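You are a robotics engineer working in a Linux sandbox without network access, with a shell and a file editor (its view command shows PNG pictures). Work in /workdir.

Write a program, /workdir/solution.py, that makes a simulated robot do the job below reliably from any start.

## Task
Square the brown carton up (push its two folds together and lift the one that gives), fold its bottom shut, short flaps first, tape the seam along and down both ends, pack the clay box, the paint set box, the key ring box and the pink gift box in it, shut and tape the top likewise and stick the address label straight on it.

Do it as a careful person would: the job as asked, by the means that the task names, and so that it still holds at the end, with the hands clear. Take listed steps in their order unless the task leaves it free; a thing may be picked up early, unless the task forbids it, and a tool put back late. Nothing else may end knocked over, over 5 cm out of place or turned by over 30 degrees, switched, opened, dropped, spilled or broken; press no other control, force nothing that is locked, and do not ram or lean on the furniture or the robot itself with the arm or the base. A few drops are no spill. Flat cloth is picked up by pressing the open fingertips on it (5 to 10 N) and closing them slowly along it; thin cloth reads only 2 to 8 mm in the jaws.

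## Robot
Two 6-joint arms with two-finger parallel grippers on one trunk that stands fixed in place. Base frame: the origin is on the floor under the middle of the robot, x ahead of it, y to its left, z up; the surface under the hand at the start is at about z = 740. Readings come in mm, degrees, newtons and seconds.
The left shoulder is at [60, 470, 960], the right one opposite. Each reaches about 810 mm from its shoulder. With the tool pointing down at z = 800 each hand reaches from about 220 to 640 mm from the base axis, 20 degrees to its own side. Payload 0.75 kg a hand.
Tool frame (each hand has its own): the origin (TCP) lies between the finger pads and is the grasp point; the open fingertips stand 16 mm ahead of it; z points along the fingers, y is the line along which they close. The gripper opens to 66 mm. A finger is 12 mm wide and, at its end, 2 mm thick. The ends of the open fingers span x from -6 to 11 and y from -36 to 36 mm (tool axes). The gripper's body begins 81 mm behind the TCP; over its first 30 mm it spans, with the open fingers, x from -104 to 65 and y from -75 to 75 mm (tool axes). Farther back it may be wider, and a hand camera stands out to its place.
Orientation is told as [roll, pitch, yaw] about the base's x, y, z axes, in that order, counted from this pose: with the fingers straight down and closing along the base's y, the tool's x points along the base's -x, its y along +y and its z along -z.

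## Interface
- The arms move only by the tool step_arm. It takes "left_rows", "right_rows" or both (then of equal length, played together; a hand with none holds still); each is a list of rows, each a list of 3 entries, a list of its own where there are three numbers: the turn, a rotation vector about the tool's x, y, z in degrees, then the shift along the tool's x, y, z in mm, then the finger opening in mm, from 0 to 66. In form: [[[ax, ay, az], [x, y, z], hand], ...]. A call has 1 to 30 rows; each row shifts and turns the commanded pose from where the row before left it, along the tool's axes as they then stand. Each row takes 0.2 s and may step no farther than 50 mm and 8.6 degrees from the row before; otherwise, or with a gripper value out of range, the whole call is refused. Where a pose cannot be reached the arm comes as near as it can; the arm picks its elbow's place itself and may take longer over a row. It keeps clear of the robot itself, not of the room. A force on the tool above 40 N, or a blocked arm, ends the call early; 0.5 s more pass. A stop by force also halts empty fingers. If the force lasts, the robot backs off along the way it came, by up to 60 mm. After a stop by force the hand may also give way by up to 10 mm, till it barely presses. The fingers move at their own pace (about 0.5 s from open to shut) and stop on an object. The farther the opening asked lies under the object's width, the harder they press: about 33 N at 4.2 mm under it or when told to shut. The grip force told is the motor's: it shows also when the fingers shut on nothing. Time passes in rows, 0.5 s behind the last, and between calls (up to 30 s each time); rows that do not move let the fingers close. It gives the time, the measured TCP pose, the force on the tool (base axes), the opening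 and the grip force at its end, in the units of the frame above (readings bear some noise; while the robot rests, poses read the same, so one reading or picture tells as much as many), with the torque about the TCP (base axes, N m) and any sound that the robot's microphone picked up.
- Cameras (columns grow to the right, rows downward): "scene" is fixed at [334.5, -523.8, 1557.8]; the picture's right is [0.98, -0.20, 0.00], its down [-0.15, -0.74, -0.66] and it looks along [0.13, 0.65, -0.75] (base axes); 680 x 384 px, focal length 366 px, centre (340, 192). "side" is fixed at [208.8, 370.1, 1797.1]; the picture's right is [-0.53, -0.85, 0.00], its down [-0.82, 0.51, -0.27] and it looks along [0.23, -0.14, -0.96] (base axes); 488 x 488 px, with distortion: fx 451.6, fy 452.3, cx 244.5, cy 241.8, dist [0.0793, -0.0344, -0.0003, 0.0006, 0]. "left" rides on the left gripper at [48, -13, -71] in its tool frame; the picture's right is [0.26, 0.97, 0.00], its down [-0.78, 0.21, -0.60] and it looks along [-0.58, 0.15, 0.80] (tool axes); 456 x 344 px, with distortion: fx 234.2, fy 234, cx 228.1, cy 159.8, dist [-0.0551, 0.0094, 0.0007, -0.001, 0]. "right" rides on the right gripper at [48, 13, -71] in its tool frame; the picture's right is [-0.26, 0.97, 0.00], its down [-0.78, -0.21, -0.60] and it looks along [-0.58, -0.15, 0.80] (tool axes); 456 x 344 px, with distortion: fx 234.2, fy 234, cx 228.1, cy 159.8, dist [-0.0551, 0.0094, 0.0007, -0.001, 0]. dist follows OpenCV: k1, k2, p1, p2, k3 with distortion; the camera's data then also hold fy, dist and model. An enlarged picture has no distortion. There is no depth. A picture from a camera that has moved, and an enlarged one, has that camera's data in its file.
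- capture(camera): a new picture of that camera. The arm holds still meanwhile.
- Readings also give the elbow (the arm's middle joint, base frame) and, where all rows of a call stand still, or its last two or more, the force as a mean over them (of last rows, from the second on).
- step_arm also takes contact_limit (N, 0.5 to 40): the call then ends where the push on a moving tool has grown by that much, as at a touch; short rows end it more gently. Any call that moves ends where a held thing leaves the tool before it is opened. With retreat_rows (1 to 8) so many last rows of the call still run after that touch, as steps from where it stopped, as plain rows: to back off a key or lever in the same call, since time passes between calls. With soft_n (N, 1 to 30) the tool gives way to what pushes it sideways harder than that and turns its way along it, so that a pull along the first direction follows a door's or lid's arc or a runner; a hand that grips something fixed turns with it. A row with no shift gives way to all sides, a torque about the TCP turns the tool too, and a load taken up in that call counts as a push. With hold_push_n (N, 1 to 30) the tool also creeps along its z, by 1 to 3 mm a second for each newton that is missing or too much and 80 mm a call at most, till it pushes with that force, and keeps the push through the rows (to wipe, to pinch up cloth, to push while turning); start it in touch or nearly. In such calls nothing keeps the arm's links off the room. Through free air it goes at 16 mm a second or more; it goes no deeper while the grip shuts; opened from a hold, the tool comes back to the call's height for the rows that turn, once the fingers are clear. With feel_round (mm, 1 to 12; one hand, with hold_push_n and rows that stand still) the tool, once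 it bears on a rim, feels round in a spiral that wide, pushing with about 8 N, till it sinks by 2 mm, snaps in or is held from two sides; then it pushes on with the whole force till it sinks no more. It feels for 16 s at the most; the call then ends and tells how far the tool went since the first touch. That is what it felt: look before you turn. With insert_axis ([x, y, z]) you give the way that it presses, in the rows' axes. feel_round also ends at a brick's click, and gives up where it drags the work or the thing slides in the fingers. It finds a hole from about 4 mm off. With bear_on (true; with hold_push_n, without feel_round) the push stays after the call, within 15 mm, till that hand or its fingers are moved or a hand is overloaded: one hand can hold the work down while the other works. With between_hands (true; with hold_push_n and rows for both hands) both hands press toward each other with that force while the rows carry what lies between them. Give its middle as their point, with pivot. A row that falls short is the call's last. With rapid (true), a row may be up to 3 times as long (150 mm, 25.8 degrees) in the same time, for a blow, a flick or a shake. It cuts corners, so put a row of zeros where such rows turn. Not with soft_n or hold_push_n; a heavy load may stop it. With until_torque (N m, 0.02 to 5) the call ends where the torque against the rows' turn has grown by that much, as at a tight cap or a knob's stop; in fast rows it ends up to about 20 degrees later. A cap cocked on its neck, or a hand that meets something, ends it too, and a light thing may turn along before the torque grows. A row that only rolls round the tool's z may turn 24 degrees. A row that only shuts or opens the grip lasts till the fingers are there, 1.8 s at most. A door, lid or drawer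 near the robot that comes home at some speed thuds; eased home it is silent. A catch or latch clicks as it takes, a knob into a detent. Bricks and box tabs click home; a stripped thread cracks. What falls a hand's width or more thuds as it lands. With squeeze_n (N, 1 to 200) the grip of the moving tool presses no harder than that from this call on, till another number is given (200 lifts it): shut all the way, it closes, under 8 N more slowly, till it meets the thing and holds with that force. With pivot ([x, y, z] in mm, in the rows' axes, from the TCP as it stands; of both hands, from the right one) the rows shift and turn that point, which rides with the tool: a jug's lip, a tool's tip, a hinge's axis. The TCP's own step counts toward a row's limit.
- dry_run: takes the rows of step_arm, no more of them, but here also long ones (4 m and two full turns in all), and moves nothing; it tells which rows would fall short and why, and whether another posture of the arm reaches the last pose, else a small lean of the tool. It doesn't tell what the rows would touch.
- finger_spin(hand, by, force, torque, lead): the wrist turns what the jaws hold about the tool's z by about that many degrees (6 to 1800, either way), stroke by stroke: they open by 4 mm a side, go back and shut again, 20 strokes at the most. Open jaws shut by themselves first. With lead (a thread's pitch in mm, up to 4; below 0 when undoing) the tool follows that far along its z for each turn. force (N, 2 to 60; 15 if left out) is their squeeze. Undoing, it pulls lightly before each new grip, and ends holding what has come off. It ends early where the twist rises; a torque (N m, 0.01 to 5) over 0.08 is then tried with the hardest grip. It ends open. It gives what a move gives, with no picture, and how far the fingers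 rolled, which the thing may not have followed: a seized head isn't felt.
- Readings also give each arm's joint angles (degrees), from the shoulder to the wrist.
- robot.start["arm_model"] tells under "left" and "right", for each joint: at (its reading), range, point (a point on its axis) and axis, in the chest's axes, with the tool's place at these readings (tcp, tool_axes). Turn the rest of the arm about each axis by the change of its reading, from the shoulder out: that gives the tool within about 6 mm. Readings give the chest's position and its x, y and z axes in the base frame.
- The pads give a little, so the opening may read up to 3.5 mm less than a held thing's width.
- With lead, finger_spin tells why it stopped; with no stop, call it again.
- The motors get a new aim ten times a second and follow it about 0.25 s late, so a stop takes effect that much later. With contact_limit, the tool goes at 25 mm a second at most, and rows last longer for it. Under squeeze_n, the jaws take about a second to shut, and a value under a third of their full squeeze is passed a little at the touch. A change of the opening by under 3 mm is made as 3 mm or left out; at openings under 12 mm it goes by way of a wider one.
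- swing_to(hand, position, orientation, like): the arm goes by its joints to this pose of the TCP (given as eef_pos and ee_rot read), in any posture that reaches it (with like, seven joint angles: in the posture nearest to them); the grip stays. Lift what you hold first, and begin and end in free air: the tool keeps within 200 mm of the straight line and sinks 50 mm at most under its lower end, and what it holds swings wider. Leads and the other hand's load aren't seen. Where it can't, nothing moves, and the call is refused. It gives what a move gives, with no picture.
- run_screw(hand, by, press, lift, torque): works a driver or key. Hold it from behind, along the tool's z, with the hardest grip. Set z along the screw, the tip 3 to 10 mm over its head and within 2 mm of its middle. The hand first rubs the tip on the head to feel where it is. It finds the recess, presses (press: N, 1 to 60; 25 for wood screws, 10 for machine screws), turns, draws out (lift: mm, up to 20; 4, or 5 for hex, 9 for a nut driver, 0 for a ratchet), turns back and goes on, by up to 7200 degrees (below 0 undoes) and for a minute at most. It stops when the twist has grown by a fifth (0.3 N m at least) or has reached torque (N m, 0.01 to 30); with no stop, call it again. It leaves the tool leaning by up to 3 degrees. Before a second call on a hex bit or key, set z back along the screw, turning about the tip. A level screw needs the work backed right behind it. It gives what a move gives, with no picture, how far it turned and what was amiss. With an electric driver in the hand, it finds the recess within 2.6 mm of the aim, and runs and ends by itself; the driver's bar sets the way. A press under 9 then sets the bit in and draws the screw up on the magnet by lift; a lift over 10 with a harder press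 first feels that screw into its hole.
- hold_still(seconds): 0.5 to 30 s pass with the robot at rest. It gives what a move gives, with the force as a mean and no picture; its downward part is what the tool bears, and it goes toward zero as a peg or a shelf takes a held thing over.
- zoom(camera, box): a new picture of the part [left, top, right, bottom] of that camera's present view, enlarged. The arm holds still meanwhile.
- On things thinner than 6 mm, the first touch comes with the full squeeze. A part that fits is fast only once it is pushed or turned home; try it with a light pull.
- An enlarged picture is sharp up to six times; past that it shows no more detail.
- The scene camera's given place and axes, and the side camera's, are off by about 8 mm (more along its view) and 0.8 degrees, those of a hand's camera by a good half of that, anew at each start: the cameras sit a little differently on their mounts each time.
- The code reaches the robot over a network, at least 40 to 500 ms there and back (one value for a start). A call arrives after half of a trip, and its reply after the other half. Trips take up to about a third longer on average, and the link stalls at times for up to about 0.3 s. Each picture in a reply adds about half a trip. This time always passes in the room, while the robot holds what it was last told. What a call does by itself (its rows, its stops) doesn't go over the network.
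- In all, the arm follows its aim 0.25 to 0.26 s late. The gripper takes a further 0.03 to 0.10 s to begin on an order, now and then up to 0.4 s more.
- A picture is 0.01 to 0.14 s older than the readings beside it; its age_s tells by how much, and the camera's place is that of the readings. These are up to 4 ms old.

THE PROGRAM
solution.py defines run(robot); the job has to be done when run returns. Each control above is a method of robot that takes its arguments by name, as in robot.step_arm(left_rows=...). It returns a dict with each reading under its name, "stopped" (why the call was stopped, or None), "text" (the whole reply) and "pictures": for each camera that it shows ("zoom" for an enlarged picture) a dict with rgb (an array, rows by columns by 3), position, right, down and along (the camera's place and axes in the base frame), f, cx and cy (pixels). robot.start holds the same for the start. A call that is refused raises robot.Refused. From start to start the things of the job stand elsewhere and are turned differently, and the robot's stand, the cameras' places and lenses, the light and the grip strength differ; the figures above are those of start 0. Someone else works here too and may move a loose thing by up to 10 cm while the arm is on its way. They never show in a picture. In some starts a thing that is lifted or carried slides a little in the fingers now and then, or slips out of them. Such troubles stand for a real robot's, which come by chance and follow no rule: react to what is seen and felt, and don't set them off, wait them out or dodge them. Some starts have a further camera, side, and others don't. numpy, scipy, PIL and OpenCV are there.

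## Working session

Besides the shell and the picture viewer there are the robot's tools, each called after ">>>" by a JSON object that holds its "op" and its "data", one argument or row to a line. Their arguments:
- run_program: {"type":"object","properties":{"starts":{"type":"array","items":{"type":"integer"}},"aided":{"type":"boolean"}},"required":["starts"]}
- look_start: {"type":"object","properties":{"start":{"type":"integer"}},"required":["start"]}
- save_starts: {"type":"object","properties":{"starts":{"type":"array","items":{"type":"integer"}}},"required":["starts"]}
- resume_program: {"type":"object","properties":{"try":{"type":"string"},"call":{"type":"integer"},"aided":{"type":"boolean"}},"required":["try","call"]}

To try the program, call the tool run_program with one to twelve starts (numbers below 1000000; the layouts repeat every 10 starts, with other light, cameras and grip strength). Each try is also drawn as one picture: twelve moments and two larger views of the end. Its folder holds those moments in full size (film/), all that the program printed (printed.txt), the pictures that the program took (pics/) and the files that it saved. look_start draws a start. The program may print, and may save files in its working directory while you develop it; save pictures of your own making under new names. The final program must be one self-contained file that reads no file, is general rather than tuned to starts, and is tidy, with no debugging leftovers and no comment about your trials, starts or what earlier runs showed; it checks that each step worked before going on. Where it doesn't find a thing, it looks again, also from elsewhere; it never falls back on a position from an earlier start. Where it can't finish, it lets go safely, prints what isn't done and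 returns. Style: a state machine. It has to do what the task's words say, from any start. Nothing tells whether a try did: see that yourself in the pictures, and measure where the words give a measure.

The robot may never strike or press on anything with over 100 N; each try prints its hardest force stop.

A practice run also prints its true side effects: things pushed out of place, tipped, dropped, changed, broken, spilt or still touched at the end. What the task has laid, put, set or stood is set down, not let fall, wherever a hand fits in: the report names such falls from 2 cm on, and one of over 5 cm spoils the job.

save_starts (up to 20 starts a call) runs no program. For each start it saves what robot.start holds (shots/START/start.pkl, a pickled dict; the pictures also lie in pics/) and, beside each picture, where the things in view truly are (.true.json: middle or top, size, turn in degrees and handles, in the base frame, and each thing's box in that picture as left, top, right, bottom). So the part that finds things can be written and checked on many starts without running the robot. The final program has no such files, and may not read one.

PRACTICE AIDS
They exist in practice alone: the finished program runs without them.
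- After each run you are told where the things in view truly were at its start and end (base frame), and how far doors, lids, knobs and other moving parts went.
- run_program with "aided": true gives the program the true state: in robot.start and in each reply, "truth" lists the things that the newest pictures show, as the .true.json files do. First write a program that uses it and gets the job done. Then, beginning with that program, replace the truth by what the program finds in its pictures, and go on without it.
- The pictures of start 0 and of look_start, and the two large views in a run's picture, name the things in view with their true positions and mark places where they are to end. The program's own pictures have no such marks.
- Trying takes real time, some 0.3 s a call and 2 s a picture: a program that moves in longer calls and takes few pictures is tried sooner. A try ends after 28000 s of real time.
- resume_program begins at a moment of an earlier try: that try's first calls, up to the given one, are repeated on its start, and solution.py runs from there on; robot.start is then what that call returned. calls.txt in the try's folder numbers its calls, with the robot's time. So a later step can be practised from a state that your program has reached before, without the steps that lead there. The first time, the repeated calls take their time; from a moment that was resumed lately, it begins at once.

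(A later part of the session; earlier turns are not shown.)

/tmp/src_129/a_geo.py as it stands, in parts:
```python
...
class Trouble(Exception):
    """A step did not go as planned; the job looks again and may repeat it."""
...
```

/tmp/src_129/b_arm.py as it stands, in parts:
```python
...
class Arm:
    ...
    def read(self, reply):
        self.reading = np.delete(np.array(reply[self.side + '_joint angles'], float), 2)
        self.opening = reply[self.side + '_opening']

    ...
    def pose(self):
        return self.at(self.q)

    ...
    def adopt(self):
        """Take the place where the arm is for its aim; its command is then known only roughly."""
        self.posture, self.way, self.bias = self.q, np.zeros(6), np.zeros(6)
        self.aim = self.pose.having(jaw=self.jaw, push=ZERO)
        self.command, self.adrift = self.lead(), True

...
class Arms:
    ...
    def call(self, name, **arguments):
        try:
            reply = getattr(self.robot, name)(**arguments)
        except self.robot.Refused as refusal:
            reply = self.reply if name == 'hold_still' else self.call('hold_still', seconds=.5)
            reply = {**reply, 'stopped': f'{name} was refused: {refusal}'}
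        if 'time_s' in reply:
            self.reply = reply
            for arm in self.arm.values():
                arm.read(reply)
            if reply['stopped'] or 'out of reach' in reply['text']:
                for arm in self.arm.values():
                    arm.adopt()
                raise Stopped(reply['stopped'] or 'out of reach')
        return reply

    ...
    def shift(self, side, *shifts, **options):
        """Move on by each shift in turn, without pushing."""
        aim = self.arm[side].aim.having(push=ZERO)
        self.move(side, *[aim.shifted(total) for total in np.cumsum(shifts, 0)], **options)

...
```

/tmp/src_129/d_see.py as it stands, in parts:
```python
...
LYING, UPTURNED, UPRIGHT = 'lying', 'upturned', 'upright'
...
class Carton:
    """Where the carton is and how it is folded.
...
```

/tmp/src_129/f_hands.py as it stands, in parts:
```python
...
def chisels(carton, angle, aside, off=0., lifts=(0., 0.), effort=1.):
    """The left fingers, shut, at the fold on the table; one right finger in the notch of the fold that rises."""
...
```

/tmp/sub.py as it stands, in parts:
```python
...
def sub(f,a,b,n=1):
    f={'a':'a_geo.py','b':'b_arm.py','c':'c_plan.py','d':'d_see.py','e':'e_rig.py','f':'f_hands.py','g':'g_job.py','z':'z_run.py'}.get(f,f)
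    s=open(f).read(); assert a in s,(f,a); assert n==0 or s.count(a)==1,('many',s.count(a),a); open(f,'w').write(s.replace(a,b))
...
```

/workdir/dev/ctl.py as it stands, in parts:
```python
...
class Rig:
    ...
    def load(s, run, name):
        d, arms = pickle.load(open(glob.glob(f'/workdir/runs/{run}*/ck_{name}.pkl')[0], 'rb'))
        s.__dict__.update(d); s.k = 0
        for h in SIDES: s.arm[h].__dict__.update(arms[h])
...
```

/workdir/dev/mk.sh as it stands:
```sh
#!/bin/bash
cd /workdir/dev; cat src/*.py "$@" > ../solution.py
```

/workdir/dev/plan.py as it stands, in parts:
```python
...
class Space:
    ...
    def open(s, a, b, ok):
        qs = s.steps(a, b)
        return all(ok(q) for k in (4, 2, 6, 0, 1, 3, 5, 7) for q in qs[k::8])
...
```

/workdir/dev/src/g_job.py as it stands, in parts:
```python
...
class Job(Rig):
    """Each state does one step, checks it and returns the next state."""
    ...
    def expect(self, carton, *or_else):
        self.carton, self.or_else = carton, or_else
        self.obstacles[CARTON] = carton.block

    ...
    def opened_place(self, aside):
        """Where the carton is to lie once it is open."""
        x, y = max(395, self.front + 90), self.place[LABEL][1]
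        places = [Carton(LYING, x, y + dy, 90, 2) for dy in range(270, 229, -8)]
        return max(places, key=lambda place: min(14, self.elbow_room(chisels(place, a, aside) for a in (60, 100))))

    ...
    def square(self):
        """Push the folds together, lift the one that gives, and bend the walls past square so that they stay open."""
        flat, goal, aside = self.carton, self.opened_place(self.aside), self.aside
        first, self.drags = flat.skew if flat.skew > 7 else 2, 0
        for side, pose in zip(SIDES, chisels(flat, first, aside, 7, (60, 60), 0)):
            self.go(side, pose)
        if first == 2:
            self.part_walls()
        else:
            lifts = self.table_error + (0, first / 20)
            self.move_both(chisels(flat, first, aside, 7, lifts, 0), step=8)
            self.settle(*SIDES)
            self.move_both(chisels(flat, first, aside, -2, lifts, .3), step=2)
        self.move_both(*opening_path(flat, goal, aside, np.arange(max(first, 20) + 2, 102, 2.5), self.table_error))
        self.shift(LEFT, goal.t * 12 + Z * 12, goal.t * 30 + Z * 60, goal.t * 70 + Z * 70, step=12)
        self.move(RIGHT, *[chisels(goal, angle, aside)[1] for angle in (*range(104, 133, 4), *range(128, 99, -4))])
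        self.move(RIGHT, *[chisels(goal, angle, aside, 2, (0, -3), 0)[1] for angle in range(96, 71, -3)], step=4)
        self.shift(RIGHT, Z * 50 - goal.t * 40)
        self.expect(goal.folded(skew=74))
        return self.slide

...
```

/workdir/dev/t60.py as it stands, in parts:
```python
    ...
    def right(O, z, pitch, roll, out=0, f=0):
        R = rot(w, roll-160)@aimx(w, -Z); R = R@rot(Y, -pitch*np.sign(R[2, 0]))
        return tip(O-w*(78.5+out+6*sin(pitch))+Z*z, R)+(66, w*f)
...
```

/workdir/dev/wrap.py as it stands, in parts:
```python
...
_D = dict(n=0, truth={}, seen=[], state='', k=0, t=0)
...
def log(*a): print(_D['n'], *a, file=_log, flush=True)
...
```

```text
truly, parts that move: brown carton back bottom flap turns from 90 (shut) to 0 (open) degrees: 0 at the start, 0 to 0 on the way, 0 at the end; brown carton front bottom flap turns from 90 (shut) to 0 (open) degrees: 0 at the start, 0 to 1.1 on the way, 1 at the end; brown carton left bottom flap turns from 90 (shut) to 0 (open) degrees: 0 at the start, 0 to 0 on the way, 0 at the end; brown carton back wall turns from 90 (shut) to 0 (open) degrees: 178 at the start, 72.2 to 178 on the way, 108.9 at the end; brown carton left wall turns from 90 (shut) to 0 (open) degrees: 2 at the start, 2 to 107.8 on the way, 71.1 at the end; brown carton back top flap turns from 90 (shut) to 0 (open) degrees: 0 at the start, 0 to 0 on the way, 0 at the end; brown carton front top flap turns from 90 (shut) to 0 (open) degrees: 0 at the start, 0 to 0.1 on the way, 0.1 at the end; brown carton left top flap turns from 90 (shut) to 0 (open) degrees: 0 at the start, 0 to 0 on the way, 0 at the end
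before e [ 7.9 -7.1  1.5] F [-6.3, -14.1, 17.1] z 926.5
after  e [4.8 1.6 1.1] F [-1.5, -2.4, 11.1] z 926.1
ended in stand_up

start 92: the program ran to its end; ended at 218 s after 106 calls; force stops 0; side effects: none; picture: runs/134_start92/film.png
truly, at the start (base frame, mm): brown carton middle [448.0, 87.0, 742.0], turned -97.0 degrees; clay box middle [449.0, 291.0, 765.0], turned 175.0 degrees; brown carton inside top [404.0, 92.0, 818.0], turned -97.0 degrees; paint set box middle [460.0, 370.0, 763.0], turned 168.0 degrees; key ring box middle [471.0, 449.0, 761.0], turned 178.0 degrees; pink gift box middle [482.0, 528.0, 767.0], turned 165.0 degrees; address label middle [481.0, -255.0, 815.0], turned -96.0 degrees; brown carton back bottom flap middle [342.0, -51.0, 751.0], turned to 0.0 degrees (shut 90.0, open 0.0); brown carton back wall middle [430.0, -62.0, 751.0], turned to 178.0 degrees (shut 90.0, open 0.0); brown carton front bottom flap middle [360.0, 98.0, 742.0], turned to 0.0 degrees (shut 90.0, open 0.0); order ware board middle [471.0, 409.0, 744.0], turned 172.0 degrees; brown carton left bottom flap middle [368.0, 132.0, 748.0], turned to 0.0 degrees (shut 90.0, open 0.0); brown carton left wall middle [452.0, 122.0, 748.0], turned to 2.0 degrees (shut 90.0, open 0.0); brown carton back top flap middle [518.0, -73.0, 751.0], turned to 0.0 degrees (shut 90.0, open 0.0); brown carton front top flap middle [536.0, 76.0, 742.0], turned to 0.0 degrees (shut 90.0, open 0.0); brown carton left top flap middle [537.0, 111.0, 748.0], turned to 0.0 degrees (shut 90.0, open 0.0)
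truly, at the end (base frame, mm): brown carton middle [404.0, -12.0, 742.0], turned -89.0 degrees; clay box middle [449.0, 291.0, 765.0], turned 175.0 degrees; paint set box middle [460.0, 370.0, 763.0], turned 168.0 degrees; key ring box middle [471.0, 449.0, 761.0], turned 178.0 degrees; pink gift box middle [482.0, 528.0, 767.0], turned 165.0 degrees; address label middle [481.0, -255.0, 815.0], turned -96.0 degrees; brown carton back bottom flap middle [316.0, -60.0, 888.0], turned to 0.0 degrees (shut 90.0, open 0.0); brown carton back wall middle [405.0, -59.0, 888.0], turned to 108.6 degrees (shut 90.0, open 0.0); brown carton back top flap middle [494.0, -58.0, 888.0], turned to 0.0 degrees (shut 90.0, open 0.0); brown carton left bottom flap middle [318.0, 75.0, 815.0], turned to 0.0 degrees (shut 90.0, open 0.0); brown carton left wall middle [403.0, 76.0, 815.0], turned to 71.4 degrees (shut 90.0, open 0.0); brown carton right bottom flap middle [321.0, -148.0, 814.0], turned to -0.0 degrees (shut 90.0, open 0.0); brown carton right wall middle [406.0, -147.0, 814.0], turned to 71.4 degrees (shut 90.0, open 0.0); brown carton left top flap middle [488.0, 77.0, 815.0], turned to 0.0 degrees (shut 90.0, open 0.0); brown carton right top flap middle [491.0, -146.0, 814.0], turned to 0.0 degrees (shut 90.0, open 0.0); brown carton front bottom flap middle [315.0, -13.0, 742.0], turned to 0.5 degrees (shut 90.0, open 0.0)
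truly, parts that move: brown carton back bottom flap turns from 90 (shut) to 0 (open) degrees: 0 at the start, 0 to 0 on the way, 0 at the end; brown carton back wall turns from 90 (shut) to 0 (open) degrees: 178 at the start, 72.3 to 178 on the way, 108.6 at the end; brown carton front bottom flap turns from 90 (shut) to 0 (open) degrees: 0 at the start, 0 to 0.5 on the way, 0.5 at the end; brown carton left bottom flap turns from 90 (shut) to 0 (open) degrees: 0 at the start, 0 to 0 on the way, 0 at the end; brown carton left wall turns from 90 (shut) to 0 (open) degrees: 2 at the start, 2 to 107.7 on the way, 71.4 at the end; brown carton back top flap turns from 90 (shut) to 0 (open) degrees: 0 at the start, 0 to 0 on the way, 0 at the end; brown carton front top flap turns from 90 (shut) to 0 (open) degrees: 0 at the start, 0 to 0.2 on the way, 0.2 at the end; brown carton left top flap turns from 90 (shut) to 0 (open) degrees: 0 at the start, 0 to 0 on the way, 0 at the end
before e [ 7.1 -8.3  1.7] F [-9.1, -16.0, 16.0] z 927.2
after  e [5.4 0.5 1.1] F [0.3, -1.9, 10.4] z 926.5
ended in stand_up

start 93: the program ran to its end; ended at 213 s after 105 calls; force stops 0; side effects: none; picture: runs/134_start93/film.png
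truly, at the start (base frame, mm): clay box middle [466.0, 301.0, 765.0], turned -167.0 degrees; brown carton inside top [417.0, 118.0, 818.0], turned -106.0 degrees; paint set box middle [453.0, 380.0, 763.0], turned -174.0 degrees; key ring box middle [439.0, 458.0, 761.0], turned -164.0 degrees; pink gift box middle [425.0, 537.0, 767.0], turned -177.0 degrees; address label middle [423.0, -260.0, 815.0], turned -94.0 degrees; red tape gun middle [457.0, -412.0, 769.0], turned -2.0 degrees; order ware board middle [450.0, 420.0, 744.0], turned -170.0 degrees; orange t-shirt middle [694.0, -658.0, 772.0], its own corners (two of the hem, then the upper outer ends) [[690.0, -579.0, 741.0], [698.0, -651.0, 741.0], [596.0, -707.0, 741.0], [771.0, -603.0, 741.0]], the middle of its top edge [672.0, -742.0, 745.0], 21% lying open; door lever middle [89.0, 671.0, 1021.0], turned to -0.0 degrees (shut 0.0, open 40.0); brown carton left bottom flap middle [387.0, 162.0, 748.0], turned to 0.0 degrees (shut 90.0, open 0.0); label feeder middle [449.0, -262.0, 777.0], turned -94.0 degrees; brown carton front bottom flap middle [374.0, 129.0, 742.0], turned to 0.0 degrees (shut 90.0, open 0.0); brown carton left wall middle [469.0, 139.0, 748.0], turned to 2.0 degrees (shut 90.0, open 0.0)
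truly, at the end (base frame, mm): brown carton middle [414.0, -15.0, 742.0], turned -90.0 degrees; clay box middle [466.0, 301.0, 765.0], turned -167.0 degrees; paint set box middle [453.0, 380.0, 763.0], turned -174.0 degrees; key ring box middle [439.0, 458.0, 761.0], turned -164.0 degrees; pink gift box middle [425.0, 537.0, 767.0], turned -177.0 degrees; address label middle [423.0, -260.0, 815.0], turned -94.0 degrees; brown carton back bottom flap middle [325.0, -61.0, 888.0], turned to 0.0 degrees (shut 90.0, open 0.0); brown carton back wall middle [414.0, -61.0, 888.0], turned to 107.9 degrees (shut 90.0, open 0.0); brown carton back top flap middle [503.0, -60.0, 888.0], turned to 0.0 degrees (shut 90.0, open 0.0); brown carton left bottom flap middle [329.0, 73.0, 816.0], turned to 0.6 degrees (shut 90.0, open 0.0); brown carton left wall middle [414.0, 74.0, 816.0], turned to 72.1 degrees (shut 90.0, open 0.0); brown carton right bottom flap middle [330.0, -150.0, 814.0], turned to -0.0 degrees (shut 90.0, open 0.0); brown carton right wall middle [415.0, -150.0, 815.0], turned to 72.1 degrees (shut 90.0, open 0.0); brown carton left top flap middle [498.0, 74.0, 816.0], turned to 0.0 degrees (shut 90.0, open 0.0); brown carton right top flap middle [500.0, -149.0, 814.0], turned to -0.0 degrees (shut 90.0, open 0.0); label feeder middle [449.0, -262.0, 777.0], turned -94.0 degrees
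truly, parts that move: door lever turns from 0 (shut) to 40 (open) degrees: -0 at the start, -0 to -0 on the way, -0 at the end; brown carton left bottom flap turns from 90 (shut) to 0 (open) degrees: 0 at the start, 0 to 0.6 on the way, 0.6 at the end; brown carton front bottom flap turns from 90 (shut) to 0 (open) degrees: 0 at the start, 0 to 1.3 on the way, 1.3 at the end; brown carton left wall turns from 90 (shut) to 0 (open) degrees: 2 at the start, 2 to 110.5 on the way, 72.1 at the end; brown carton back bottom flap turns from 90 (shut) to 0 (open) degrees: 0 at the start, 0 to 0 on the way, 0 at the end; brown carton left top flap turns from 90 (shut) to 0 (open) degrees: 0 at the start, 0 to 0 on the way, 0 at the end; brown carton front top flap turns from 90 (shut) to 0 (open) degrees: 0 at the start, 0 to 0.1 on the way, 0.1 at the end; brown carton right bottom flap turns from 90 (shut) to 0 (open) degrees: -0 at the start, -0 to -0 on the way, -0 at the end
before e [ 7.5 -7.2  1.6] F [-8.7, -14.6, 17.6] z 927.6
after  e [4.3 1.8 0.8] F [0.0, -2.3, 11.8] z 926.9
ended in stand_up

start 94: the program ran to its end; ended at 183 s after 104 calls; force stops 0; side effects: none; picture: runs/134_start94/film.png
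truly, at the start (base frame, mm): brown carton middle [430.0, 100.0, 742.0], turned -90.0 degrees; clay box middle [341.0, 411.0, 765.0], turned 111.0 degrees; brown carton inside top [385.0, 100.0, 818.0], turned -90.0 degrees; paint set box middle [417.0, 436.0, 763.0], turned 104.0 degrees; key ring box middle [493.0, 461.0, 761.0], turned 114.0 degrees; pink gift box middle [568.0, 487.0, 767.0], turned 101.0 degrees; address label middle [469.0, -250.0, 815.0], turned -90.0 degrees; red tape gun middle [454.0, -405.0, 769.0], turned 0.0 degrees; brown carton left bottom flap middle [345.0, 135.0, 748.0], turned to 0.0 degrees (shut 90.0, open 0.0); order ware board middle [456.0, 444.0, 744.0], turned 108.0 degrees; brown carton left wall middle [430.0, 135.0, 748.0], turned to 2.0 degrees (shut 90.0, open 0.0); brown carton front bottom flap middle [341.0, 100.0, 742.0], turned to 0.0 degrees (shut 90.0, open 0.0); orange t-shirt middle [694.0, -658.0, 772.0], its own corners (two of the hem, then the upper outer ends) [[689.0, -579.0, 741.0], [698.0, -651.0, 741.0], [596.0, -708.0, 741.0], [771.0, -604.0, 741.0]], the middle of its top edge [672.0, -742.0, 745.0], 21% lying open; brown carton left top flap middle [515.0, 135.0, 748.0], turned to 0.0 degrees (shut 90.0, open 0.0); label feeder middle [495.0, -250.0, 777.0], turned -90.0 degrees; brown carton front top flap middle [519.0, 100.0, 742.0], turned to 0.0 degrees (shut 90.0, open 0.0)
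truly, at the end (base frame, mm): brown carton middle [395.0, -2.0, 742.0], turned -89.0 degrees; clay box middle [341.0, 411.0, 765.0], turned 111.0 degrees; paint set box middle [417.0, 436.0, 763.0], turned 104.0 degrees; key ring box middle [493.0, 461.0, 761.0], turned 114.0 degrees; pink gift box middle [568.0, 487.0, 767.0], turned 101.0 degrees; address label middle [469.0, -250.0, 815.0], turned -90.0 degrees; brown carton back bottom flap middle [307.0, -52.0, 887.0], turned to 0.0 degrees (shut 90.0, open 0.0); brown carton back wall middle [396.0, -51.0, 887.0], turned to 108.9 degrees (shut 90.0, open 0.0); brown carton back top flap middle [484.0, -50.0, 887.0], turned to 0.0 degrees (shut 90.0, open 0.0); brown carton left bottom flap middle [309.0, 84.0, 815.0], turned to 0.4 degrees (shut 90.0, open 0.0); brown carton right bottom flap middle [312.0, -139.0, 814.0], turned to 0.0 degrees (shut 90.0, open 0.0); brown carton left wall middle [394.0, 85.0, 815.0], turned to 71.1 degrees (shut 90.0, open 0.0); brown carton right wall middle [397.0, -138.0, 814.0], turned to 71.1 degrees (shut 90.0, open 0.0); brown carton left top flap middle [479.0, 86.0, 815.0], turned to 0.0 degrees (shut 90.0, open 0.0); brown carton right top flap middle [482.0, -137.0, 814.0], turned to 0.0 degrees (shut 90.0, open 0.0); brown carton front bottom flap middle [306.0, -3.0, 742.0], turned to 0.8 degrees (shut 90.0, open 0.0)
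truly, parts that move: brown carton left bottom flap turns from 90 (shut) to 0 (open) degrees: 0 at the start, 0 to 0.4 on the way, 0.4 at the end; brown carton left wall turns from 90 (shut) to 0 (open) degrees: 2 at the start, 2 to 108.4 on the way, 71.1 at the end; brown carton front bottom flap turns from 90 (shut) to 0 (open) degrees: 0 at the start, 0 to 0.9 on the way, 0.8 at the end; brown carton left top flap turns from 90 (shut) to 0 (open) degrees: 0 at the start, 0 to 0 on the way, 0 at the end; brown carton front top flap turns from 90 (shut) to 0 (open) degrees: 0 at the start, 0 to 0.1 on the way, 0.1 at the end; door lever turns from 0 (shut) to 40 (open) degrees: -0 at the start, -0 to -0 on the way, -0 at the end; brown carton back bottom flap turns from 90 (shut) to 0 (open) degrees: 0 at the start, 0 to 0 on the way, 0 at the end; brown carton back wall turns from 90 (shut) to 0 (open) degrees: 178 at the start, 71.6 to 178 on the way, 108.9 at the end
before e [ 6.2 -5.7  1. ] F [-8.2, -14.5, 16.6] z 924.4
after  e [ 2.5  3.2 -0. ] F [-1.0, -2.9, 11.1] z 923.4
ended in stand_up

start 95: the program ran to its end; ended at 211 s after 112 calls; force stops 0; side effects: none; picture: runs/134_start95/film.png
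truly, at the start (base frame, mm): brown carton middle [480.0, 100.0, 742.0], turned -90.0 degrees; clay box middle [462.0, 573.0, 765.0], turned 0.0 degrees; brown carton inside top [435.0, 100.0, 818.0], turned -90.0 degrees; paint set box middle [458.0, 494.0, 763.0], turned -7.0 degrees; key ring box middle [454.0, 414.0, 761.0], turned 3.0 degrees; pink gift box middle [451.0, 334.0, 767.0], turned -10.0 degrees; address label middle [519.0, -250.0, 815.0], turned -90.0 degrees; brown carton back bottom flap middle [391.0, -50.0, 751.0], turned to 0.0 degrees (shut 90.0, open 0.0); brown carton front bottom flap middle [391.0, 100.0, 742.0], turned to 0.0 degrees (shut 90.0, open 0.0); brown carton back wall middle [480.0, -50.0, 751.0], turned to 178.0 degrees (shut 90.0, open 0.0); brown carton left bottom flap middle [395.0, 135.0, 748.0], turned to 0.0 degrees (shut 90.0, open 0.0); order ware board middle [451.0, 454.0, 744.0], turned -3.0 degrees; brown carton left wall middle [480.0, 135.0, 748.0], turned to 2.0 degrees (shut 90.0, open 0.0); brown carton back top flap middle [569.0, -50.0, 751.0], turned to 0.0 degrees (shut 90.0, open 0.0); brown carton front top flap middle [569.0, 100.0, 742.0], turned to 0.0 degrees (shut 90.0, open 0.0); brown carton left top flap middle [565.0, 135.0, 748.0], turned to 0.0 degrees (shut 90.0, open 0.0)
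truly, at the end (base frame, mm): brown carton middle [437.0, 0.0, 742.0], turned -89.0 degrees; clay box middle [462.0, 573.0, 765.0], turned 0.0 degrees; paint set box middle [458.0, 494.0, 763.0], turned -7.0 degrees; key ring box middle [454.0, 414.0, 761.0], turned 3.0 degrees; pink gift box middle [451.0, 334.0, 767.0], turned -10.0 degrees; address label middle [519.0, -250.0, 815.0], turned -90.0 degrees; brown carton back bottom flap middle [349.0, -43.0, 889.0], turned to 0.0 degrees (shut 90.0, open 0.0); brown carton back wall middle [438.0, -42.0, 889.0], turned to 106.3 degrees (shut 90.0, open 0.0); brown carton back top flap middle [527.0, -41.0, 889.0], turned to 0.0 degrees (shut 90.0, open 0.0); brown carton left bottom flap middle [351.0, 89.0, 816.0], turned to 0.0 degrees (shut 90.0, open 0.0); brown carton right bottom flap middle [354.0, -134.0, 815.0], turned to -0.0 degrees (shut 90.0, open 0.0); brown carton left wall middle [436.0, 90.0, 816.0], turned to 73.7 degrees (shut 90.0, open 0.0); brown carton right wall middle [439.0, -133.0, 815.0], turned to 73.7 degrees (shut 90.0, open 0.0); brown carton left top flap middle [521.0, 92.0, 816.0], turned to 0.0 degrees (shut 90.0, open 0.0); brown carton right top flap middle [524.0, -132.0, 815.0], turned to -0.0 degrees (shut 90.0, open 0.0); brown carton front bottom flap middle [348.0, -1.0, 743.0], turned to 1.2 degrees (shut 90.0, open 0.0)
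truly, parts that move: brown carton back bottom flap turns from 90 (shut) to 0 (open) degrees: 0 at the start, 0 to 0 on the way, 0 at the end; brown carton front bottom flap turns from 90 (shut) to 0 (open) degrees: 0 at the start, 0 to 1.2 on the way, 1.2 at the end; brown carton back wall turns from 90 (shut) to 0 (open) degrees: 178 at the start, 70.9 to 178 on the way, 106.3 at the end; brown carton left bottom flap turns from 90 (shut) to 0 (open) degrees: 0 at the start, 0 to 0 on the way, 0 at the end; brown carton left wall turns from 90 (shut) to 0 (open) degrees: 2 at the start, 2 to 109.1 on the way, 73.7 at the end; brown carton back top flap turns from 90 (shut) to 0 (open) degrees: 0 at the start, 0 to 0 on the way, 0 at the end; brown carton front top flap turns from 90 (shut) to 0 (open) degrees: 0 at the start, 0 to 0.1 on the way, 0.1 at the end; brown carton left top flap turns from 90 (shut) to 0 (open) degrees: 0 at the start, 0 to 0 on the way, 0 at the end
before e [ 4.5 -5.2  2.9] F [-9.5, -14.4, 15.3] z 928.0
after  e [3.  1.5 2.7] F [-2.4, -3.1, 12.0] z 927.8
ended in stand_up

start 96: the program ran to its end; ended at 186 s after 106 calls; force stops 0; side effects: none; picture: runs/134_start96/film.png
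truly, at the start (base frame, mm): brown carton middle [430.0, 100.0, 742.0], turned -90.0 degrees; clay box middle [434.0, 284.0, 765.0], turned 179.0 degrees; brown carton inside top [385.0, 100.0, 818.0], turned -90.0 degrees; paint set box middle [439.0, 364.0, 763.0], turned 172.0 degrees; key ring box middle [445.0, 444.0, 761.0], turned -178.0 degrees; pink gift box middle [451.0, 524.0, 767.0], turned 169.0 degrees; address label middle [469.0, -250.0, 815.0], turned -90.0 degrees; brown carton back bottom flap middle [341.0, -50.0, 751.0], turned to 0.0 degrees (shut 90.0, open 0.0); brown carton front bottom flap middle [341.0, 100.0, 742.0], turned to 0.0 degrees (shut 90.0, open 0.0); brown carton left bottom flap middle [345.0, 135.0, 748.0], turned to 0.0 degrees (shut 90.0, open 0.0); brown carton back wall middle [430.0, -50.0, 751.0], turned to 178.0 degrees (shut 90.0, open 0.0); brown carton left wall middle [430.0, 135.0, 748.0], turned to 2.0 degrees (shut 90.0, open 0.0); order ware board middle [447.0, 404.0, 744.0], turned 176.0 degrees; brown carton back top flap middle [519.0, -50.0, 751.0], turned to 0.0 degrees (shut 90.0, open 0.0); brown carton front top flap middle [519.0, 100.0, 742.0], turned to 0.0 degrees (shut 90.0, open 0.0); brown carton left top flap middle [515.0, 135.0, 748.0], turned to 0.0 degrees (shut 90.0, open 0.0)
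truly, at the end (base frame, mm): brown carton middle [397.0, 0.0, 742.0], turned -91.0 degrees; clay box middle [434.0, 285.0, 765.0], turned 179.0 degrees; paint set box middle [439.0, 364.0, 763.0], turned 172.0 degrees; key ring box middle [445.0, 444.0, 761.0], turned -178.0 degrees; pink gift box middle [451.0, 524.0, 767.0], turned 169.0 degrees; address label middle [469.0, -250.0, 815.0], turned -90.0 degrees; brown carton back bottom flap middle [308.0, -48.0, 887.0], turned to 0.0 degrees (shut 90.0, open 0.0); brown carton back wall middle [396.0, -49.0, 887.0], turned to 109.3 degrees (shut 90.0, open 0.0); brown carton back top flap middle [485.0, -51.0, 887.0], turned to 0.0 degrees (shut 90.0, open 0.0); brown carton left bottom flap middle [314.0, 89.0, 815.0], turned to 0.0 degrees (shut 90.0, open 0.0); brown carton right bottom flap middle [310.0, -135.0, 814.0], turned to -0.0 degrees (shut 90.0, open 0.0); brown carton left wall middle [399.0, 87.0, 815.0], turned to 70.7 degrees (shut 90.0, open 0.0); brown carton right wall middle [395.0, -136.0, 814.0], turned to 70.7 degrees (shut 90.0, open 0.0); brown carton left top flap middle [484.0, 86.0, 815.0], turned to 0.0 degrees (shut 90.0, open 0.0); brown carton right top flap middle [480.0, -138.0, 814.0], turned to -0.0 degrees (shut 90.0, open 0.0); brown carton front bottom flap middle [308.0, 2.0, 742.0], turned to 0.3 degrees (shut 90.0, open 0.0)
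truly, parts that move: brown carton back bottom flap turns from 90 (shut) to 0 (open) degrees: 0 at the start, 0 to 0 on the way, 0 at the end; brown carton front bottom flap turns from 90 (shut) to 0 (open) degrees: 0 at the start, 0 to 0.3 on the way, 0.3 at the end; brown carton left bottom flap turns from 90 (shut) to 0 (open) degrees: 0 at the start, 0 to 0 on the way, 0 at the end; brown carton back wall turns from 90 (shut) to 0 (open) degrees: 178 at the start, 77.4 to 178 on the way, 109.3 at the end; brown carton left wall turns from 90 (shut) to 0 (open) degrees: 2 at the start, 2 to 102.6 on the way, 70.7 at the end; brown carton back top flap turns from 90 (shut) to 0 (open) degrees: 0 at the start, 0 to 0 on the way, 0 at the end; brown carton front top flap turns from 90 (shut) to 0 (open) degrees: 0 at the start, 0 to 0.3 on the way, 0.3 at the end; brown carton left top flap turns from 90 (shut) to 0 (open) degrees: 0 at the start, 0 to 0 on the way, 0 at the end
before e [ 5.4 -6.3  2.1] F [-9.3, -13.7, 17.7] z 925.9
after  e [3.7 1.  1.5] F [0.0, -1.5, 13.0] z 925.3
ended in stand_up

start 97: the program ran to its end; ended at 224 s after 106 calls; force stops 0; side effects: none; picture: runs/134_start97/film.png
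truly, at the start (base frame, mm): brown carton middle [449.0, 88.0, 742.0], turned -80.0 degrees; clay box middle [425.0, 521.0, 765.0], turned 32.0 degrees; brown carton inside top [405.0, 80.0, 818.0], turned -80.0 degrees; paint set box middle [463.0, 451.0, 763.0], turned 25.0 degrees; key ring box middle [501.0, 380.0, 761.0], turned 35.0 degrees; pink gift box middle [540.0, 310.0, 767.0], turned 22.0 degrees; address label middle [440.0, -252.0, 815.0], turned -91.0 degrees; brown carton front bottom flap middle [362.0, 72.0, 742.0], turned to 0.0 degrees (shut 90.0, open 0.0); brown carton left bottom flap middle [359.0, 107.0, 748.0], turned to 0.0 degrees (shut 90.0, open 0.0); brown carton back bottom flap middle [388.0, -75.0, 751.0], turned to 0.0 degrees (shut 90.0, open 0.0); brown carton left wall middle [443.0, 122.0, 748.0], turned to 2.0 degrees (shut 90.0, open 0.0); brown carton back wall middle [475.0, -60.0, 751.0], turned to 178.0 degrees (shut 90.0, open 0.0); order ware board middle [478.0, 413.0, 744.0], turned 29.0 degrees; brown carton left top flap middle [527.0, 137.0, 748.0], turned to 0.0 degrees (shut 90.0, open 0.0); brown carton front top flap middle [537.0, 103.0, 742.0], turned to 0.0 degrees (shut 90.0, open 0.0); brown carton back top flap middle [563.0, -44.0, 751.0], turned to 0.0 degrees (shut 90.0, open 0.0)
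truly, at the end (base frame, mm): brown carton middle [409.0, -3.0, 742.0], turned -89.0 degrees; clay box middle [425.0, 521.0, 765.0], turned 32.0 degrees; paint set box middle [463.0, 451.0, 763.0], turned 25.0 degrees; key ring box middle [501.0, 380.0, 761.0], turned 35.0 degrees; pink gift box middle [540.0, 310.0, 767.0], turned 22.0 degrees; address label middle [440.0, -252.0, 815.0], turned -91.0 degrees; brown carton back bottom flap middle [321.0, -46.0, 889.0], turned to 0.0 degrees (shut 90.0, open 0.0); brown carton back wall middle [410.0, -45.0, 889.0], turned to 106.4 degrees (shut 90.0, open 0.0); brown carton back top flap middle [498.0, -44.0, 889.0], turned to 0.0 degrees (shut 90.0, open 0.0); brown carton right bottom flap middle [326.0, -137.0, 815.0], turned to -0.0 degrees (shut 90.0, open 0.0); brown carton left bottom flap middle [323.0, 86.0, 816.0], turned to 0.0 degrees (shut 90.0, open 0.0); brown carton right wall middle [411.0, -136.0, 815.0], turned to 73.6 degrees (shut 90.0, open 0.0); brown carton left wall middle [408.0, 87.0, 816.0], turned to 73.6 degrees (shut 90.0, open 0.0); brown carton left top flap middle [493.0, 88.0, 816.0], turned to 0.0 degrees (shut 90.0, open 0.0); brown carton right top flap middle [496.0, -135.0, 815.0], turned to -0.0 degrees (shut 90.0, open 0.0); label feeder middle [466.0, -253.0, 777.0], turned -91.0 degrees
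truly, parts that move: brown carton front bottom flap turns from 90 (shut) to 0 (open) degrees: 0 at the start, 0 to 0.7 on the way, 0.7 at the end; brown carton left bottom flap turns from 90 (shut) to 0 (open) degrees: 0 at the start, 0 to 0 on the way, 0 at the end; brown carton back bottom flap turns from 90 (shut) to 0 (open) degrees: 0 at the start, 0 to 0 on the way, 0 at the end; brown carton left wall turns from 90 (shut) to 0 (open) degrees: 2 at the start, 2 to 108.9 on the way, 73.6 at the end; brown carton back wall turns from 90 (shut) to 0 (open) degrees: 178 at the start, 71.1 to 178 on the way, 106.4 at the end; brown carton left top flap turns from 90 (shut) to 0 (open) degrees: 0 at the start, 0 to 0 on the way, 0 at the end; brown carton front top flap turns from 90 (shut) to 0 (open) degrees: 0 at the start, 0 to 0.1 on the way, 0.1 at the end; brown carton back top flap turns from 90 (shut) to 0 (open) degrees: 0 at the start, 0 to 0 on the way, 0 at the end
before e [ 2.1 -4.7  1.8] F [-10.2, -15.3, 18.2] z 927.1
after  e [0.2 2.1 1.4] F [-1.3, -3.1, 13.8] z 926.8
ended in stand_up

start 99: the program ran to its end; ended at 192 s after 106 calls; force stops 0; side effects: none; picture: runs/134_start99/film.png
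truly, at the start (base frame, mm): brown carton middle [430.0, 100.0, 742.0], turned -90.0 degrees; clay box middle [344.0, 476.0, 765.0], turned 67.0 degrees; brown carton inside top [385.0, 100.0, 818.0], turned -90.0 degrees; paint set box middle [415.0, 441.0, 763.0], turned 60.0 degrees; key ring box middle [487.0, 406.0, 761.0], turned 70.0 degrees; pink gift box middle [559.0, 370.0, 767.0], turned 57.0 degrees; address label middle [469.0, -250.0, 815.0], turned -90.0 degrees; brown carton back bottom flap middle [341.0, -50.0, 751.0], turned to 0.0 degrees (shut 90.0, open 0.0); brown carton front bottom flap middle [341.0, 100.0, 742.0], turned to 0.0 degrees (shut 90.0, open 0.0); brown carton left bottom flap middle [345.0, 135.0, 748.0], turned to 0.0 degrees (shut 90.0, open 0.0); order ware board middle [449.0, 419.0, 744.0], turned 64.0 degrees; brown carton back wall middle [430.0, -50.0, 751.0], turned to 178.0 degrees (shut 90.0, open 0.0); brown carton left wall middle [430.0, 135.0, 748.0], turned to 2.0 degrees (shut 90.0, open 0.0); brown carton back top flap middle [519.0, -50.0, 751.0], turned to 0.0 degrees (shut 90.0, open 0.0); brown carton front top flap middle [519.0, 100.0, 742.0], turned to 0.0 degrees (shut 90.0, open 0.0); brown carton left top flap middle [515.0, 135.0, 748.0], turned to 0.0 degrees (shut 90.0, open 0.0)
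truly, at the end (base frame, mm): brown carton middle [390.0, -6.0, 742.0], turned -89.0 degrees; clay box middle [344.0, 476.0, 765.0], turned 67.0 degrees; paint set box middle [415.0, 441.0, 763.0], turned 60.0 degrees; key ring box middle [487.0, 406.0, 761.0], turned 70.0 degrees; pink gift box middle [559.0, 370.0, 767.0], turned 57.0 degrees; address label middle [469.0, -250.0, 815.0], turned -90.0 degrees; brown carton back bottom flap middle [301.0, -55.0, 888.0], turned to 0.0 degrees (shut 90.0, open 0.0); brown carton back wall middle [390.0, -54.0, 888.0], turned to 108.7 degrees (shut 90.0, open 0.0); brown carton back top flap middle [479.0, -53.0, 888.0], turned to 0.0 degrees (shut 90.0, open 0.0); brown carton left bottom flap middle [304.0, 81.0, 815.0], turned to 0.0 degrees (shut 90.0, open 0.0); brown carton right bottom flap middle [306.0, -142.0, 814.0], turned to 0.0 degrees (shut 90.0, open 0.0); brown carton left wall middle [389.0, 82.0, 815.0], turned to 71.3 degrees (shut 90.0, open 0.0); brown carton right wall middle [391.0, -142.0, 814.0], turned to 71.3 degrees (shut 90.0, open 0.0); brown carton left top flap middle [474.0, 83.0, 815.0], turned to 0.0 degrees (shut 90.0, open 0.0); brown carton right top flap middle [476.0, -141.0, 814.0], turned to 0.0 degrees (shut 90.0, open 0.0); brown carton front bottom flap middle [301.0, -7.0, 742.0], turned to 0.8 degrees (shut 90.0, open 0.0)
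truly, parts that move: brown carton back bottom flap turns from 90 (shut) to 0 (open) degrees: 0 at the start, 0 to 0 on the way, 0 at the end; brown carton front bottom flap turns from 90 (shut) to 0 (open) degrees: 0 at the start, 0 to 0.8 on the way, 0.8 at the end; brown carton left bottom flap turns from 90 (shut) to 0 (open) degrees: 0 at the start, 0 to 0 on the way, 0 at the end; brown carton back wall turns from 90 (shut) to 0 (open) degrees: 178 at the start, 70.2 to 178 on the way, 108.7 at the end; brown carton left wall turns from 90 (shut) to 0 (open) degrees: 2 at the start, 2 to 109.8 on the way, 71.3 at the end; brown carton back top flap turns from 90 (shut) to 0 (open) degrees: 0 at the start, 0 to 0 on the way, 0 at the end; brown carton front top flap turns from 90 (shut) to 0 (open) degrees: 0 at the start, 0 to 0.1 on the way, 0.1 at the end; brown carton left top flap turns from 90 (shut) to 0 (open) degrees: 0 at the start, 0 to 0 on the way, 0 at the end
before e [ 5.2 -6.1  2.1] F [-7.9, -14.8, 16.4] z 928.8
after  e [2.8 1.7 1.2] F [-0.9, -1.8, 11.0] z 927.9
ended in stand_up
```

```bash
cd /workdir/dev; python3 - <<'E'
exec(open('/workdir/dev/sub.py').read())
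sub('g','''        self.shift(LEFT, goal.t * 12 + Z * 12, goal.t * 30 + Z * 60, goal.t * 70 + Z * 70, step=12)
''','''        height = self.right.pose.p[2]
        self.shift(LEFT, goal.t * 12 + Z * 12, goal.t * 30 + Z * 60, goal.t * 70 + Z * 70, step=12)
        if self.right.pose.p[2] < height - 7:
            self.shift(RIGHT, Z * 50 - goal.t * 40)
            self.expect(Carton(LYING, *(goal.centre + goal.t * 80)[:2], goal.heading, 55))
            raise Trouble('the carton has slid out from under the finger')
''')
E
cat > /tmp/x_g2.py <<'E'
MAXFAIL=4
STOP='crease'
def _begin(robot):
    job = Job.__new__(Job); job.robot = robot; job.reply = robot.start
    st = pickle.load(open('/workdir/runs/131_start88/start.pkl', 'rb'))
    job.__dict__.update({k: v for k, v in Job(type('R', (), dict(start=st))).__dict__.items() if k not in ('robot', 'reply')})
    d, state, D = pickle.load(open('/workdir/runs/131_start88/ck_96_slide_177.7.pkl', 'rb')); _D.update(D)
    job.__dict__.update({k: getattr(job, v[1]) if isinstance(v, tuple) and len(v) == 2 and isinstance(v[0], str) and v[0] == 'M' else v for k, v in d.items()})
    job.call('hold_still', seconds=.5)
    goal = job.opened_place(job.aside)
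    print(job.right.pose.p, job.right.aim.p)
    a = chisels(goal, 99.5, job.aside, 0, job.table_error)[1]
    job.right.aim = a
    return job, goal
def run(robot):
    job, goal = _begin(robot); _D['fails'] = 0
    job.shift(RIGHT, Z * 50 - goal.t * 40)
    job.expect(Carton(LYING, *(goal.centre + goal.t * 80)[:2], goal.heading, 55))
    job.resumption = job.slide; job.state = job.recover
    try: job.run()
    except _Halt: pass
    except Exception as e: print('CRASH', repr(e)[:200]); log(traceback.format_exc())
    print('ended in', _D['state'])
E
./mk.sh wrap.py wrap2.py /tmp/x_g2.py; sed -n 60,178p src/b_arm.py
```

```text
            torque[:joints] += (axes * np.cross(centre - pivots, -Z * 9.81 * mass)).sum(1)[:joints]
        return torque / 1000

    def lead(self):
        q = self.posture - self.offset - SOFTNESS * self.torques() + STICTION * self.way + self.bias
        pose = forward(self.side, q)
        wrist = pose.p - pose.R[:, 2] * HAND
        return pose.shifted(Z * max(0, WRIST_FLOOR - wrist[2]) * (wrist[0] < STAND_EDGE))

    def pressing(self, way):
        """The force with which the hand presses in a level direction, told by how far the first joint gives."""
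        lever = MIRROR[self.side] * np.cross(self.point(self.spot) - SHOULDER[self.side], way)[2] / 1000
        return self.aim.push @ way - (self.q - self.posture)[0] / SOFTNESS[0] / lever

    def postures(self, pose, bent=None, margin=0):
        return [q for q in inverse(self.side, seated(self.side, pose, self.seat, back=True))
                if joint_margin(q - self.offset) > margin and (bent is None or q[4] * bent > 0)]

    def solve(self, pose, near=None):
        postures = self.postures(pose)
        if not postures:
            raise Unreachable(f'the {self.side} hand cannot reach {pose.p.round()}')
        return nearest(postures, self.posture if near is None else near)

    def check(self, path):
        q = self.posture
        for pose in path:
            q, before = self.solve(pose, q), q
            if np.abs(q - before).max() > 40:
                raise Unreachable(f'the {self.side} wrist would flip at {pose.p.round()}')

    def row(self, pose):
        """The step_arm row that moves the aim on to this pose."""
        q = self.solve(pose)
        self.way = np.clip(self.way + (q - self.posture) / .12, -1, 1)
        self.posture, self.aim, self.jaw = q, pose, pose.jaw
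        old, new = self.command, self.lead()
        turn, shift = rotvec(old.R.T @ new.R), old.R.T @ (new.p - old.p)
        turn *= min(1, 8.5 / (norm(turn) + 1e-9))
        shift *= min(1, 49.5 / (norm(shift) + 1e-9))
        self.command = Pose(old.p + old.R @ shift, old.R @ from_rotvec(turn))
        return [turn.round(4).tolist(), shift.round(3).tolist(), float(pose.jaw)]

    def line(self, poses, step, turn, start=None):
        """Poses, one a row, along straight lines through the given ones."""
        path, a = [], start or self.aim
        for b in poses:
            b = filled(b, a)
            path += between(a, b, rows_between(a, b, step, turn))
            a = b
        return path


def filled(pose, before):
    return pose.having(jaw=before.jaw if pose.jaw is None else pose.jaw,
                       push=before.push if pose.push is None else pose.push)


def rows_between(a, b, step, turn):
    return max(1, math.ceil(max(norm(b.p - a.p) / step, norm(rotvec(b.R @ a.R.T)) / turn, norm(b.push - a.push) / 5)))


def between(a, b, rows):
    v = rotvec(b.R @ a.R.T)
    return [Pose(a.p + (b.p - a.p) * k, from_rotvec(v * k) @ a.R, b.jaw, a.push + (b.push - a.push) * k)
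            for k in np.arange(1, rows + 1) / rows]


class Arms:
    """Both arms, moved through the robot's calls."""

    def __init__(self, robot):
        self.robot = robot
        self.reply = robot.start
        self.arm = {side: Arm(side, robot.start) for side in SIDES}
        self.left, self.right = self.arm[LEFT], self.arm[RIGHT]

    def call(self, name, **arguments):
        try:
            reply = getattr(self.robot, name)(**arguments)
        except self.robot.Refused as refusal:
            reply = self.reply if name == 'hold_still' else self.call('hold_still', seconds=.5)
            reply = {**reply, 'stopped': f'{name} was refused: {refusal}'}
        if 'time_s' in reply:
            self.reply = reply
            for arm in self.arm.values():
                arm.read(reply)
            if reply['stopped'] or 'out of reach' in reply['text']:
                for arm in self.arm.values():
                    arm.adopt()
                raise Stopped(reply['stopped'] or 'out of reach')
        return reply

    def heard(self, sound):
        return any(sound in line.split('heard')[1] for line in self.reply['text'].split('\n') if 'heard' in line)

    def play(self, paths, **options):
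        for side, path in paths.items():
            self.arm[side].check(path)
        count = max(map(len, paths.values()))
        for first in range(0, count, 30):
            rows = range(first, min(count, first + 30))
            self.call('step_arm', **options, **{side + '_rows': [self.arm[side].row(path[min(i, len(path) - 1)])
                                                                for i in rows] for side, path in paths.items()})

    def move(self, side, *poses, step=20, turn=6, **options):
        self.play({side: self.arm[side].line(poses, step, turn)}, **options)

    def move_both(self, *pairs, step=20, turn=6, **options):
        """Both hands pass each pair of poses (left, right) at the same time."""
        paths, last = {LEFT: [], RIGHT: []}, (self.left.aim, self.right.aim)
        for pair in pairs:
            pair = [filled(b, a) for a, b in zip(last, pair)]
            rows = max(rows_between(a, b, step, turn) for a, b in zip(last, pair))
            for side, a, b in zip(SIDES, last, pair):
                paths[side] += between(a, b, rows)
            last = pair
        self.play(paths, **options)
```

```bash
cd /workdir/dev; grep -n "def adopt" -A10 src/b_arm.py; python3 - <<'E'
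s=open('/tmp/x_g2.py').read()
s=s.replace("""    a = chisels(goal, 99.5, job.aside, 0, job.table_error)[1]
    job.right.aim = a
""","""    for a in job.arm.values(): a.adopt()
""")
open('/tmp/x_g2.py','w').write(s)
E
./mk.sh wrap.py wrap2.py /tmp/x_g2.py
```

```text
45:    def adopt(self):
46-        """Take the place where the arm is for its aim; its command is then known only roughly."""
47-        self.posture, self.way, self.bias = self.q, np.zeros(6), np.zeros(6)
48-        self.aim = self.pose.having(jaw=self.jaw, push=ZERO)
49-        self.command, self.adrift = self.lead(), True
50-
51-    def torques(self):
52-        axes, elbow, wrist, R = chain(self.side, self.posture)
53-        shoulder, p = SHOULDER[self.side], wrist + R[:, 2] * HAND
54-        pivots = np.array([shoulder, shoulder, elbow, wrist, wrist, wrist])
55-        masses = ((.79, shoulder + (elbow - shoulder) * .67, 2), (.32, elbow + (wrist - elbow) * .35, 3),
```

>>> {"op": "resume_program", "data": {
  "try": "131_start88",
  "call": 93,
  "aided": true
}}

```text
start 88: the program ran to its end; ended at 279 s after 58 calls; force stops 0; side effects: none; picture: runs/135_start88/film.png
truly, at the start (base frame, mm): brown carton middle [380.0, 100.0, 742.0], turned -90.0 degrees; clay box middle [383.0, 292.0, 765.0], turned 176.0 degrees; brown carton inside top [335.0, 100.0, 818.0], turned -90.0 degrees; paint set box middle [392.0, 372.0, 763.0], turned 169.0 degrees; key ring box middle [402.0, 451.0, 761.0], turned 179.0 degrees; pink gift box middle [412.0, 531.0, 767.0], turned 166.0 degrees; address label middle [419.0, -250.0, 815.0], turned -90.0 degrees; order ware board middle [402.0, 411.0, 744.0], turned 173.0 degrees; brown carton back bottom flap middle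 [291.0, -50.0, 751.0], turned to 0.0 degrees (shut 90.0, open 0.0); brown carton back wall middle [380.0, -50.0, 751.0], turned to 178.0 degrees (shut 90.0, open 0.0); brown carton front bottom flap middle [291.0, 100.0, 742.0], turned to 0.0 degrees (shut 90.0, open 0.0); brown carton left bottom flap middle [295.0, 135.0, 748.0], turned to 0.0 degrees (shut 90.0, open 0.0); brown carton left wall middle [380.0, 135.0, 748.0], turned to 2.0 degrees (shut 90.0, open 0.0); brown carton back top flap middle [469.0, -50.0, 751.0], turned to 0.0 degrees (shut 90.0, open 0.0); brown carton front top flap middle [469.0, 100.0, 742.0], turned to 0.0 degrees (shut 90.0, open 0.0); brown carton left top flap middle [465.0, 135.0, 748.0], turned to 0.0 degrees (shut 90.0, open 0.0)
truly, at the end (base frame, mm): brown carton middle [302.0, 3.0, 866.0], turned -70.0 degrees; clay box middle [383.0, 292.0, 765.0], turned 176.0 degrees; brown carton inside top [374.0, 29.0, 911.0], turned -70.0 degrees; paint set box middle [392.0, 372.0, 763.0], turned 169.0 degrees; key ring box middle [402.0, 451.0, 761.0], turned 179.0 degrees; pink gift box middle [412.0, 531.0, 767.0], turned 166.0 degrees; address label middle [419.0, -250.0, 815.0], turned -90.0 degrees; brown carton left bottom flap middle [339.0, 126.0, 951.0], turned to -0.0 degrees (shut 90.0, open 0.0); brown carton front bottom flap middle [301.0, 3.0, 955.0], turned to -1.5 degrees (shut 90.0, open 0.0); brown carton right bottom flap middle [414.0, -85.0, 951.0], turned to 0.4 degrees (shut 90.0, open 0.0); brown carton back bottom flap middle [452.0, 37.0, 955.0], turned to -0.2 degrees (shut 90.0, open 0.0); brown carton left wall middle [339.0, 126.0, 866.0], turned to 82.6 degrees (shut 90.0, open 0.0); brown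 carton right wall middle [414.0, -85.0, 866.0], turned to 82.6 degrees (shut 90.0, open 0.0); brown carton back wall middle [451.0, 37.0, 866.0], turned to 97.4 degrees (shut 90.0, open 0.0); brown carton left top flap middle [339.0, 126.0, 782.0], turned to 0.0 degrees (shut 90.0, open 0.0); brown carton right top flap middle [414.0, -85.0, 782.0], turned to -0.0 degrees (shut 90.0, open 0.0)
truly, parts that move: brown carton back bottom flap turns from 90 (shut) to 0 (open) degrees: 0 at the start, -2.1 to 0.1 on the way, -0.2 at the end; brown carton back wall turns from 90 (shut) to 0 (open) degrees: 178 at the start, 73.9 to 178 on the way, 97.4 at the end; brown carton front bottom flap turns from 90 (shut) to 0 (open) degrees: 0 at the start, -3.4 to 1.1 on the way, -1.5 at the end; brown carton left bottom flap turns from 90 (shut) to 0 (open) degrees: 0 at the start, -0.2 to 0.7 on the way, -0 at the end; brown carton left wall turns from 90 (shut) to 0 (open) degrees: 2 at the start, 2 to 106.1 on the way, 82.6 at the end; brown carton back top flap turns from 90 (shut) to 0 (open) degrees: 0 at the start, 0 to 0.3 on the way, 0.3 at the end; brown carton front top flap turns from 90 (shut) to 0 (open) degrees: 0 at the start, 0 to 1.5 on the way, 1.3 at the end; brown carton left top flap turns from 90 (shut) to 0 (open) degrees: 0 at the start, 0 to 0 on the way, 0 at the end
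[359.7 -65.9 910. ] [ 365.  -179.1  967.4]
ended in crease
```

```bash
cd /workdir/runs/135_start88; grep -E "STATE|truth|FAILED" log.txt | cut -c1-150
cd /workdir/dev; ./mk.sh; cp ../solution.py clean_136.py; rm -rf /tmp/src_136; cp -r src /tmp/src_136; awk 'length>120' ../solution.py | wc -l; python3 -m py_compile ../solution.py && echo ok; diff clean_129.py clean_136.py
```

```text
98 STATE recover t 170.5 tries 0
104 STATE slide t 179.5 tries 0
110    truth C[402.0, 95.0, 742.0] y-96.0 t0 Bw=136 lbf=0 rw=43 lw=43
110 STATE square t 184.4 tries 0
122 STATE slide t 216.2 tries 0
128    truth C[387.0, -9.0, 742.0] y-91.0 t0 Bbf=0 Bw=110 lbf=0 rw=69 lw=69
128 STATE stand_up t 220.0 tries 0
137 STATE true_up t 248.6 tries 0
143    truth C[305.0, 35.0, 866.0] y-72.0 t90 lbf=0 fbf=1 Bbf=0 lw=68 rw=68 Bw=111
148 STATE true_up t 274.2 tries 0
154    truth C[302.0, 3.0, 866.0] y-70.0 t90 fbf=-1 rbf=0 Bbf=0 lw=82 rw=82 Bw=97
154 STATE crease t 278.7 tries 0
0
ok
1428a1429
>         height = self.right.pose.p[2]
1429a1431,1434
>         if self.right.pose.p[2] < height - 7:
>             self.shift(RIGHT, Z * 50 - goal.t * 40)
>             self.expect(Carton(LYING, *(goal.centre + goal.t * 80)[:2], goal.heading, 55))
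>             raise Trouble('the carton has slid out from under the finger')
1788,1789c1793,1795
<                 excess = warmer(view, wall)
<                 gaps += len(excess) > 0 and excess.min() < .65 * np.median(excess)
---
>                 for strip in (wall, carton.point(np.arange(0, 107, 2.)[:, None] * end, 0, carton.top)):
>                     excess = warmer(view, strip)
>                     gaps += len(excess) > 0 and excess.min() < .65 * np.median(excess)
1871c1877,1880
<         self.settle(LEFT)
---
>         if self.reply['left_force'][2] > 9:  # the fingertips have met the board
>             self.shift(LEFT, Z * 3)
>         else:
>             self.settle(LEFT)
```

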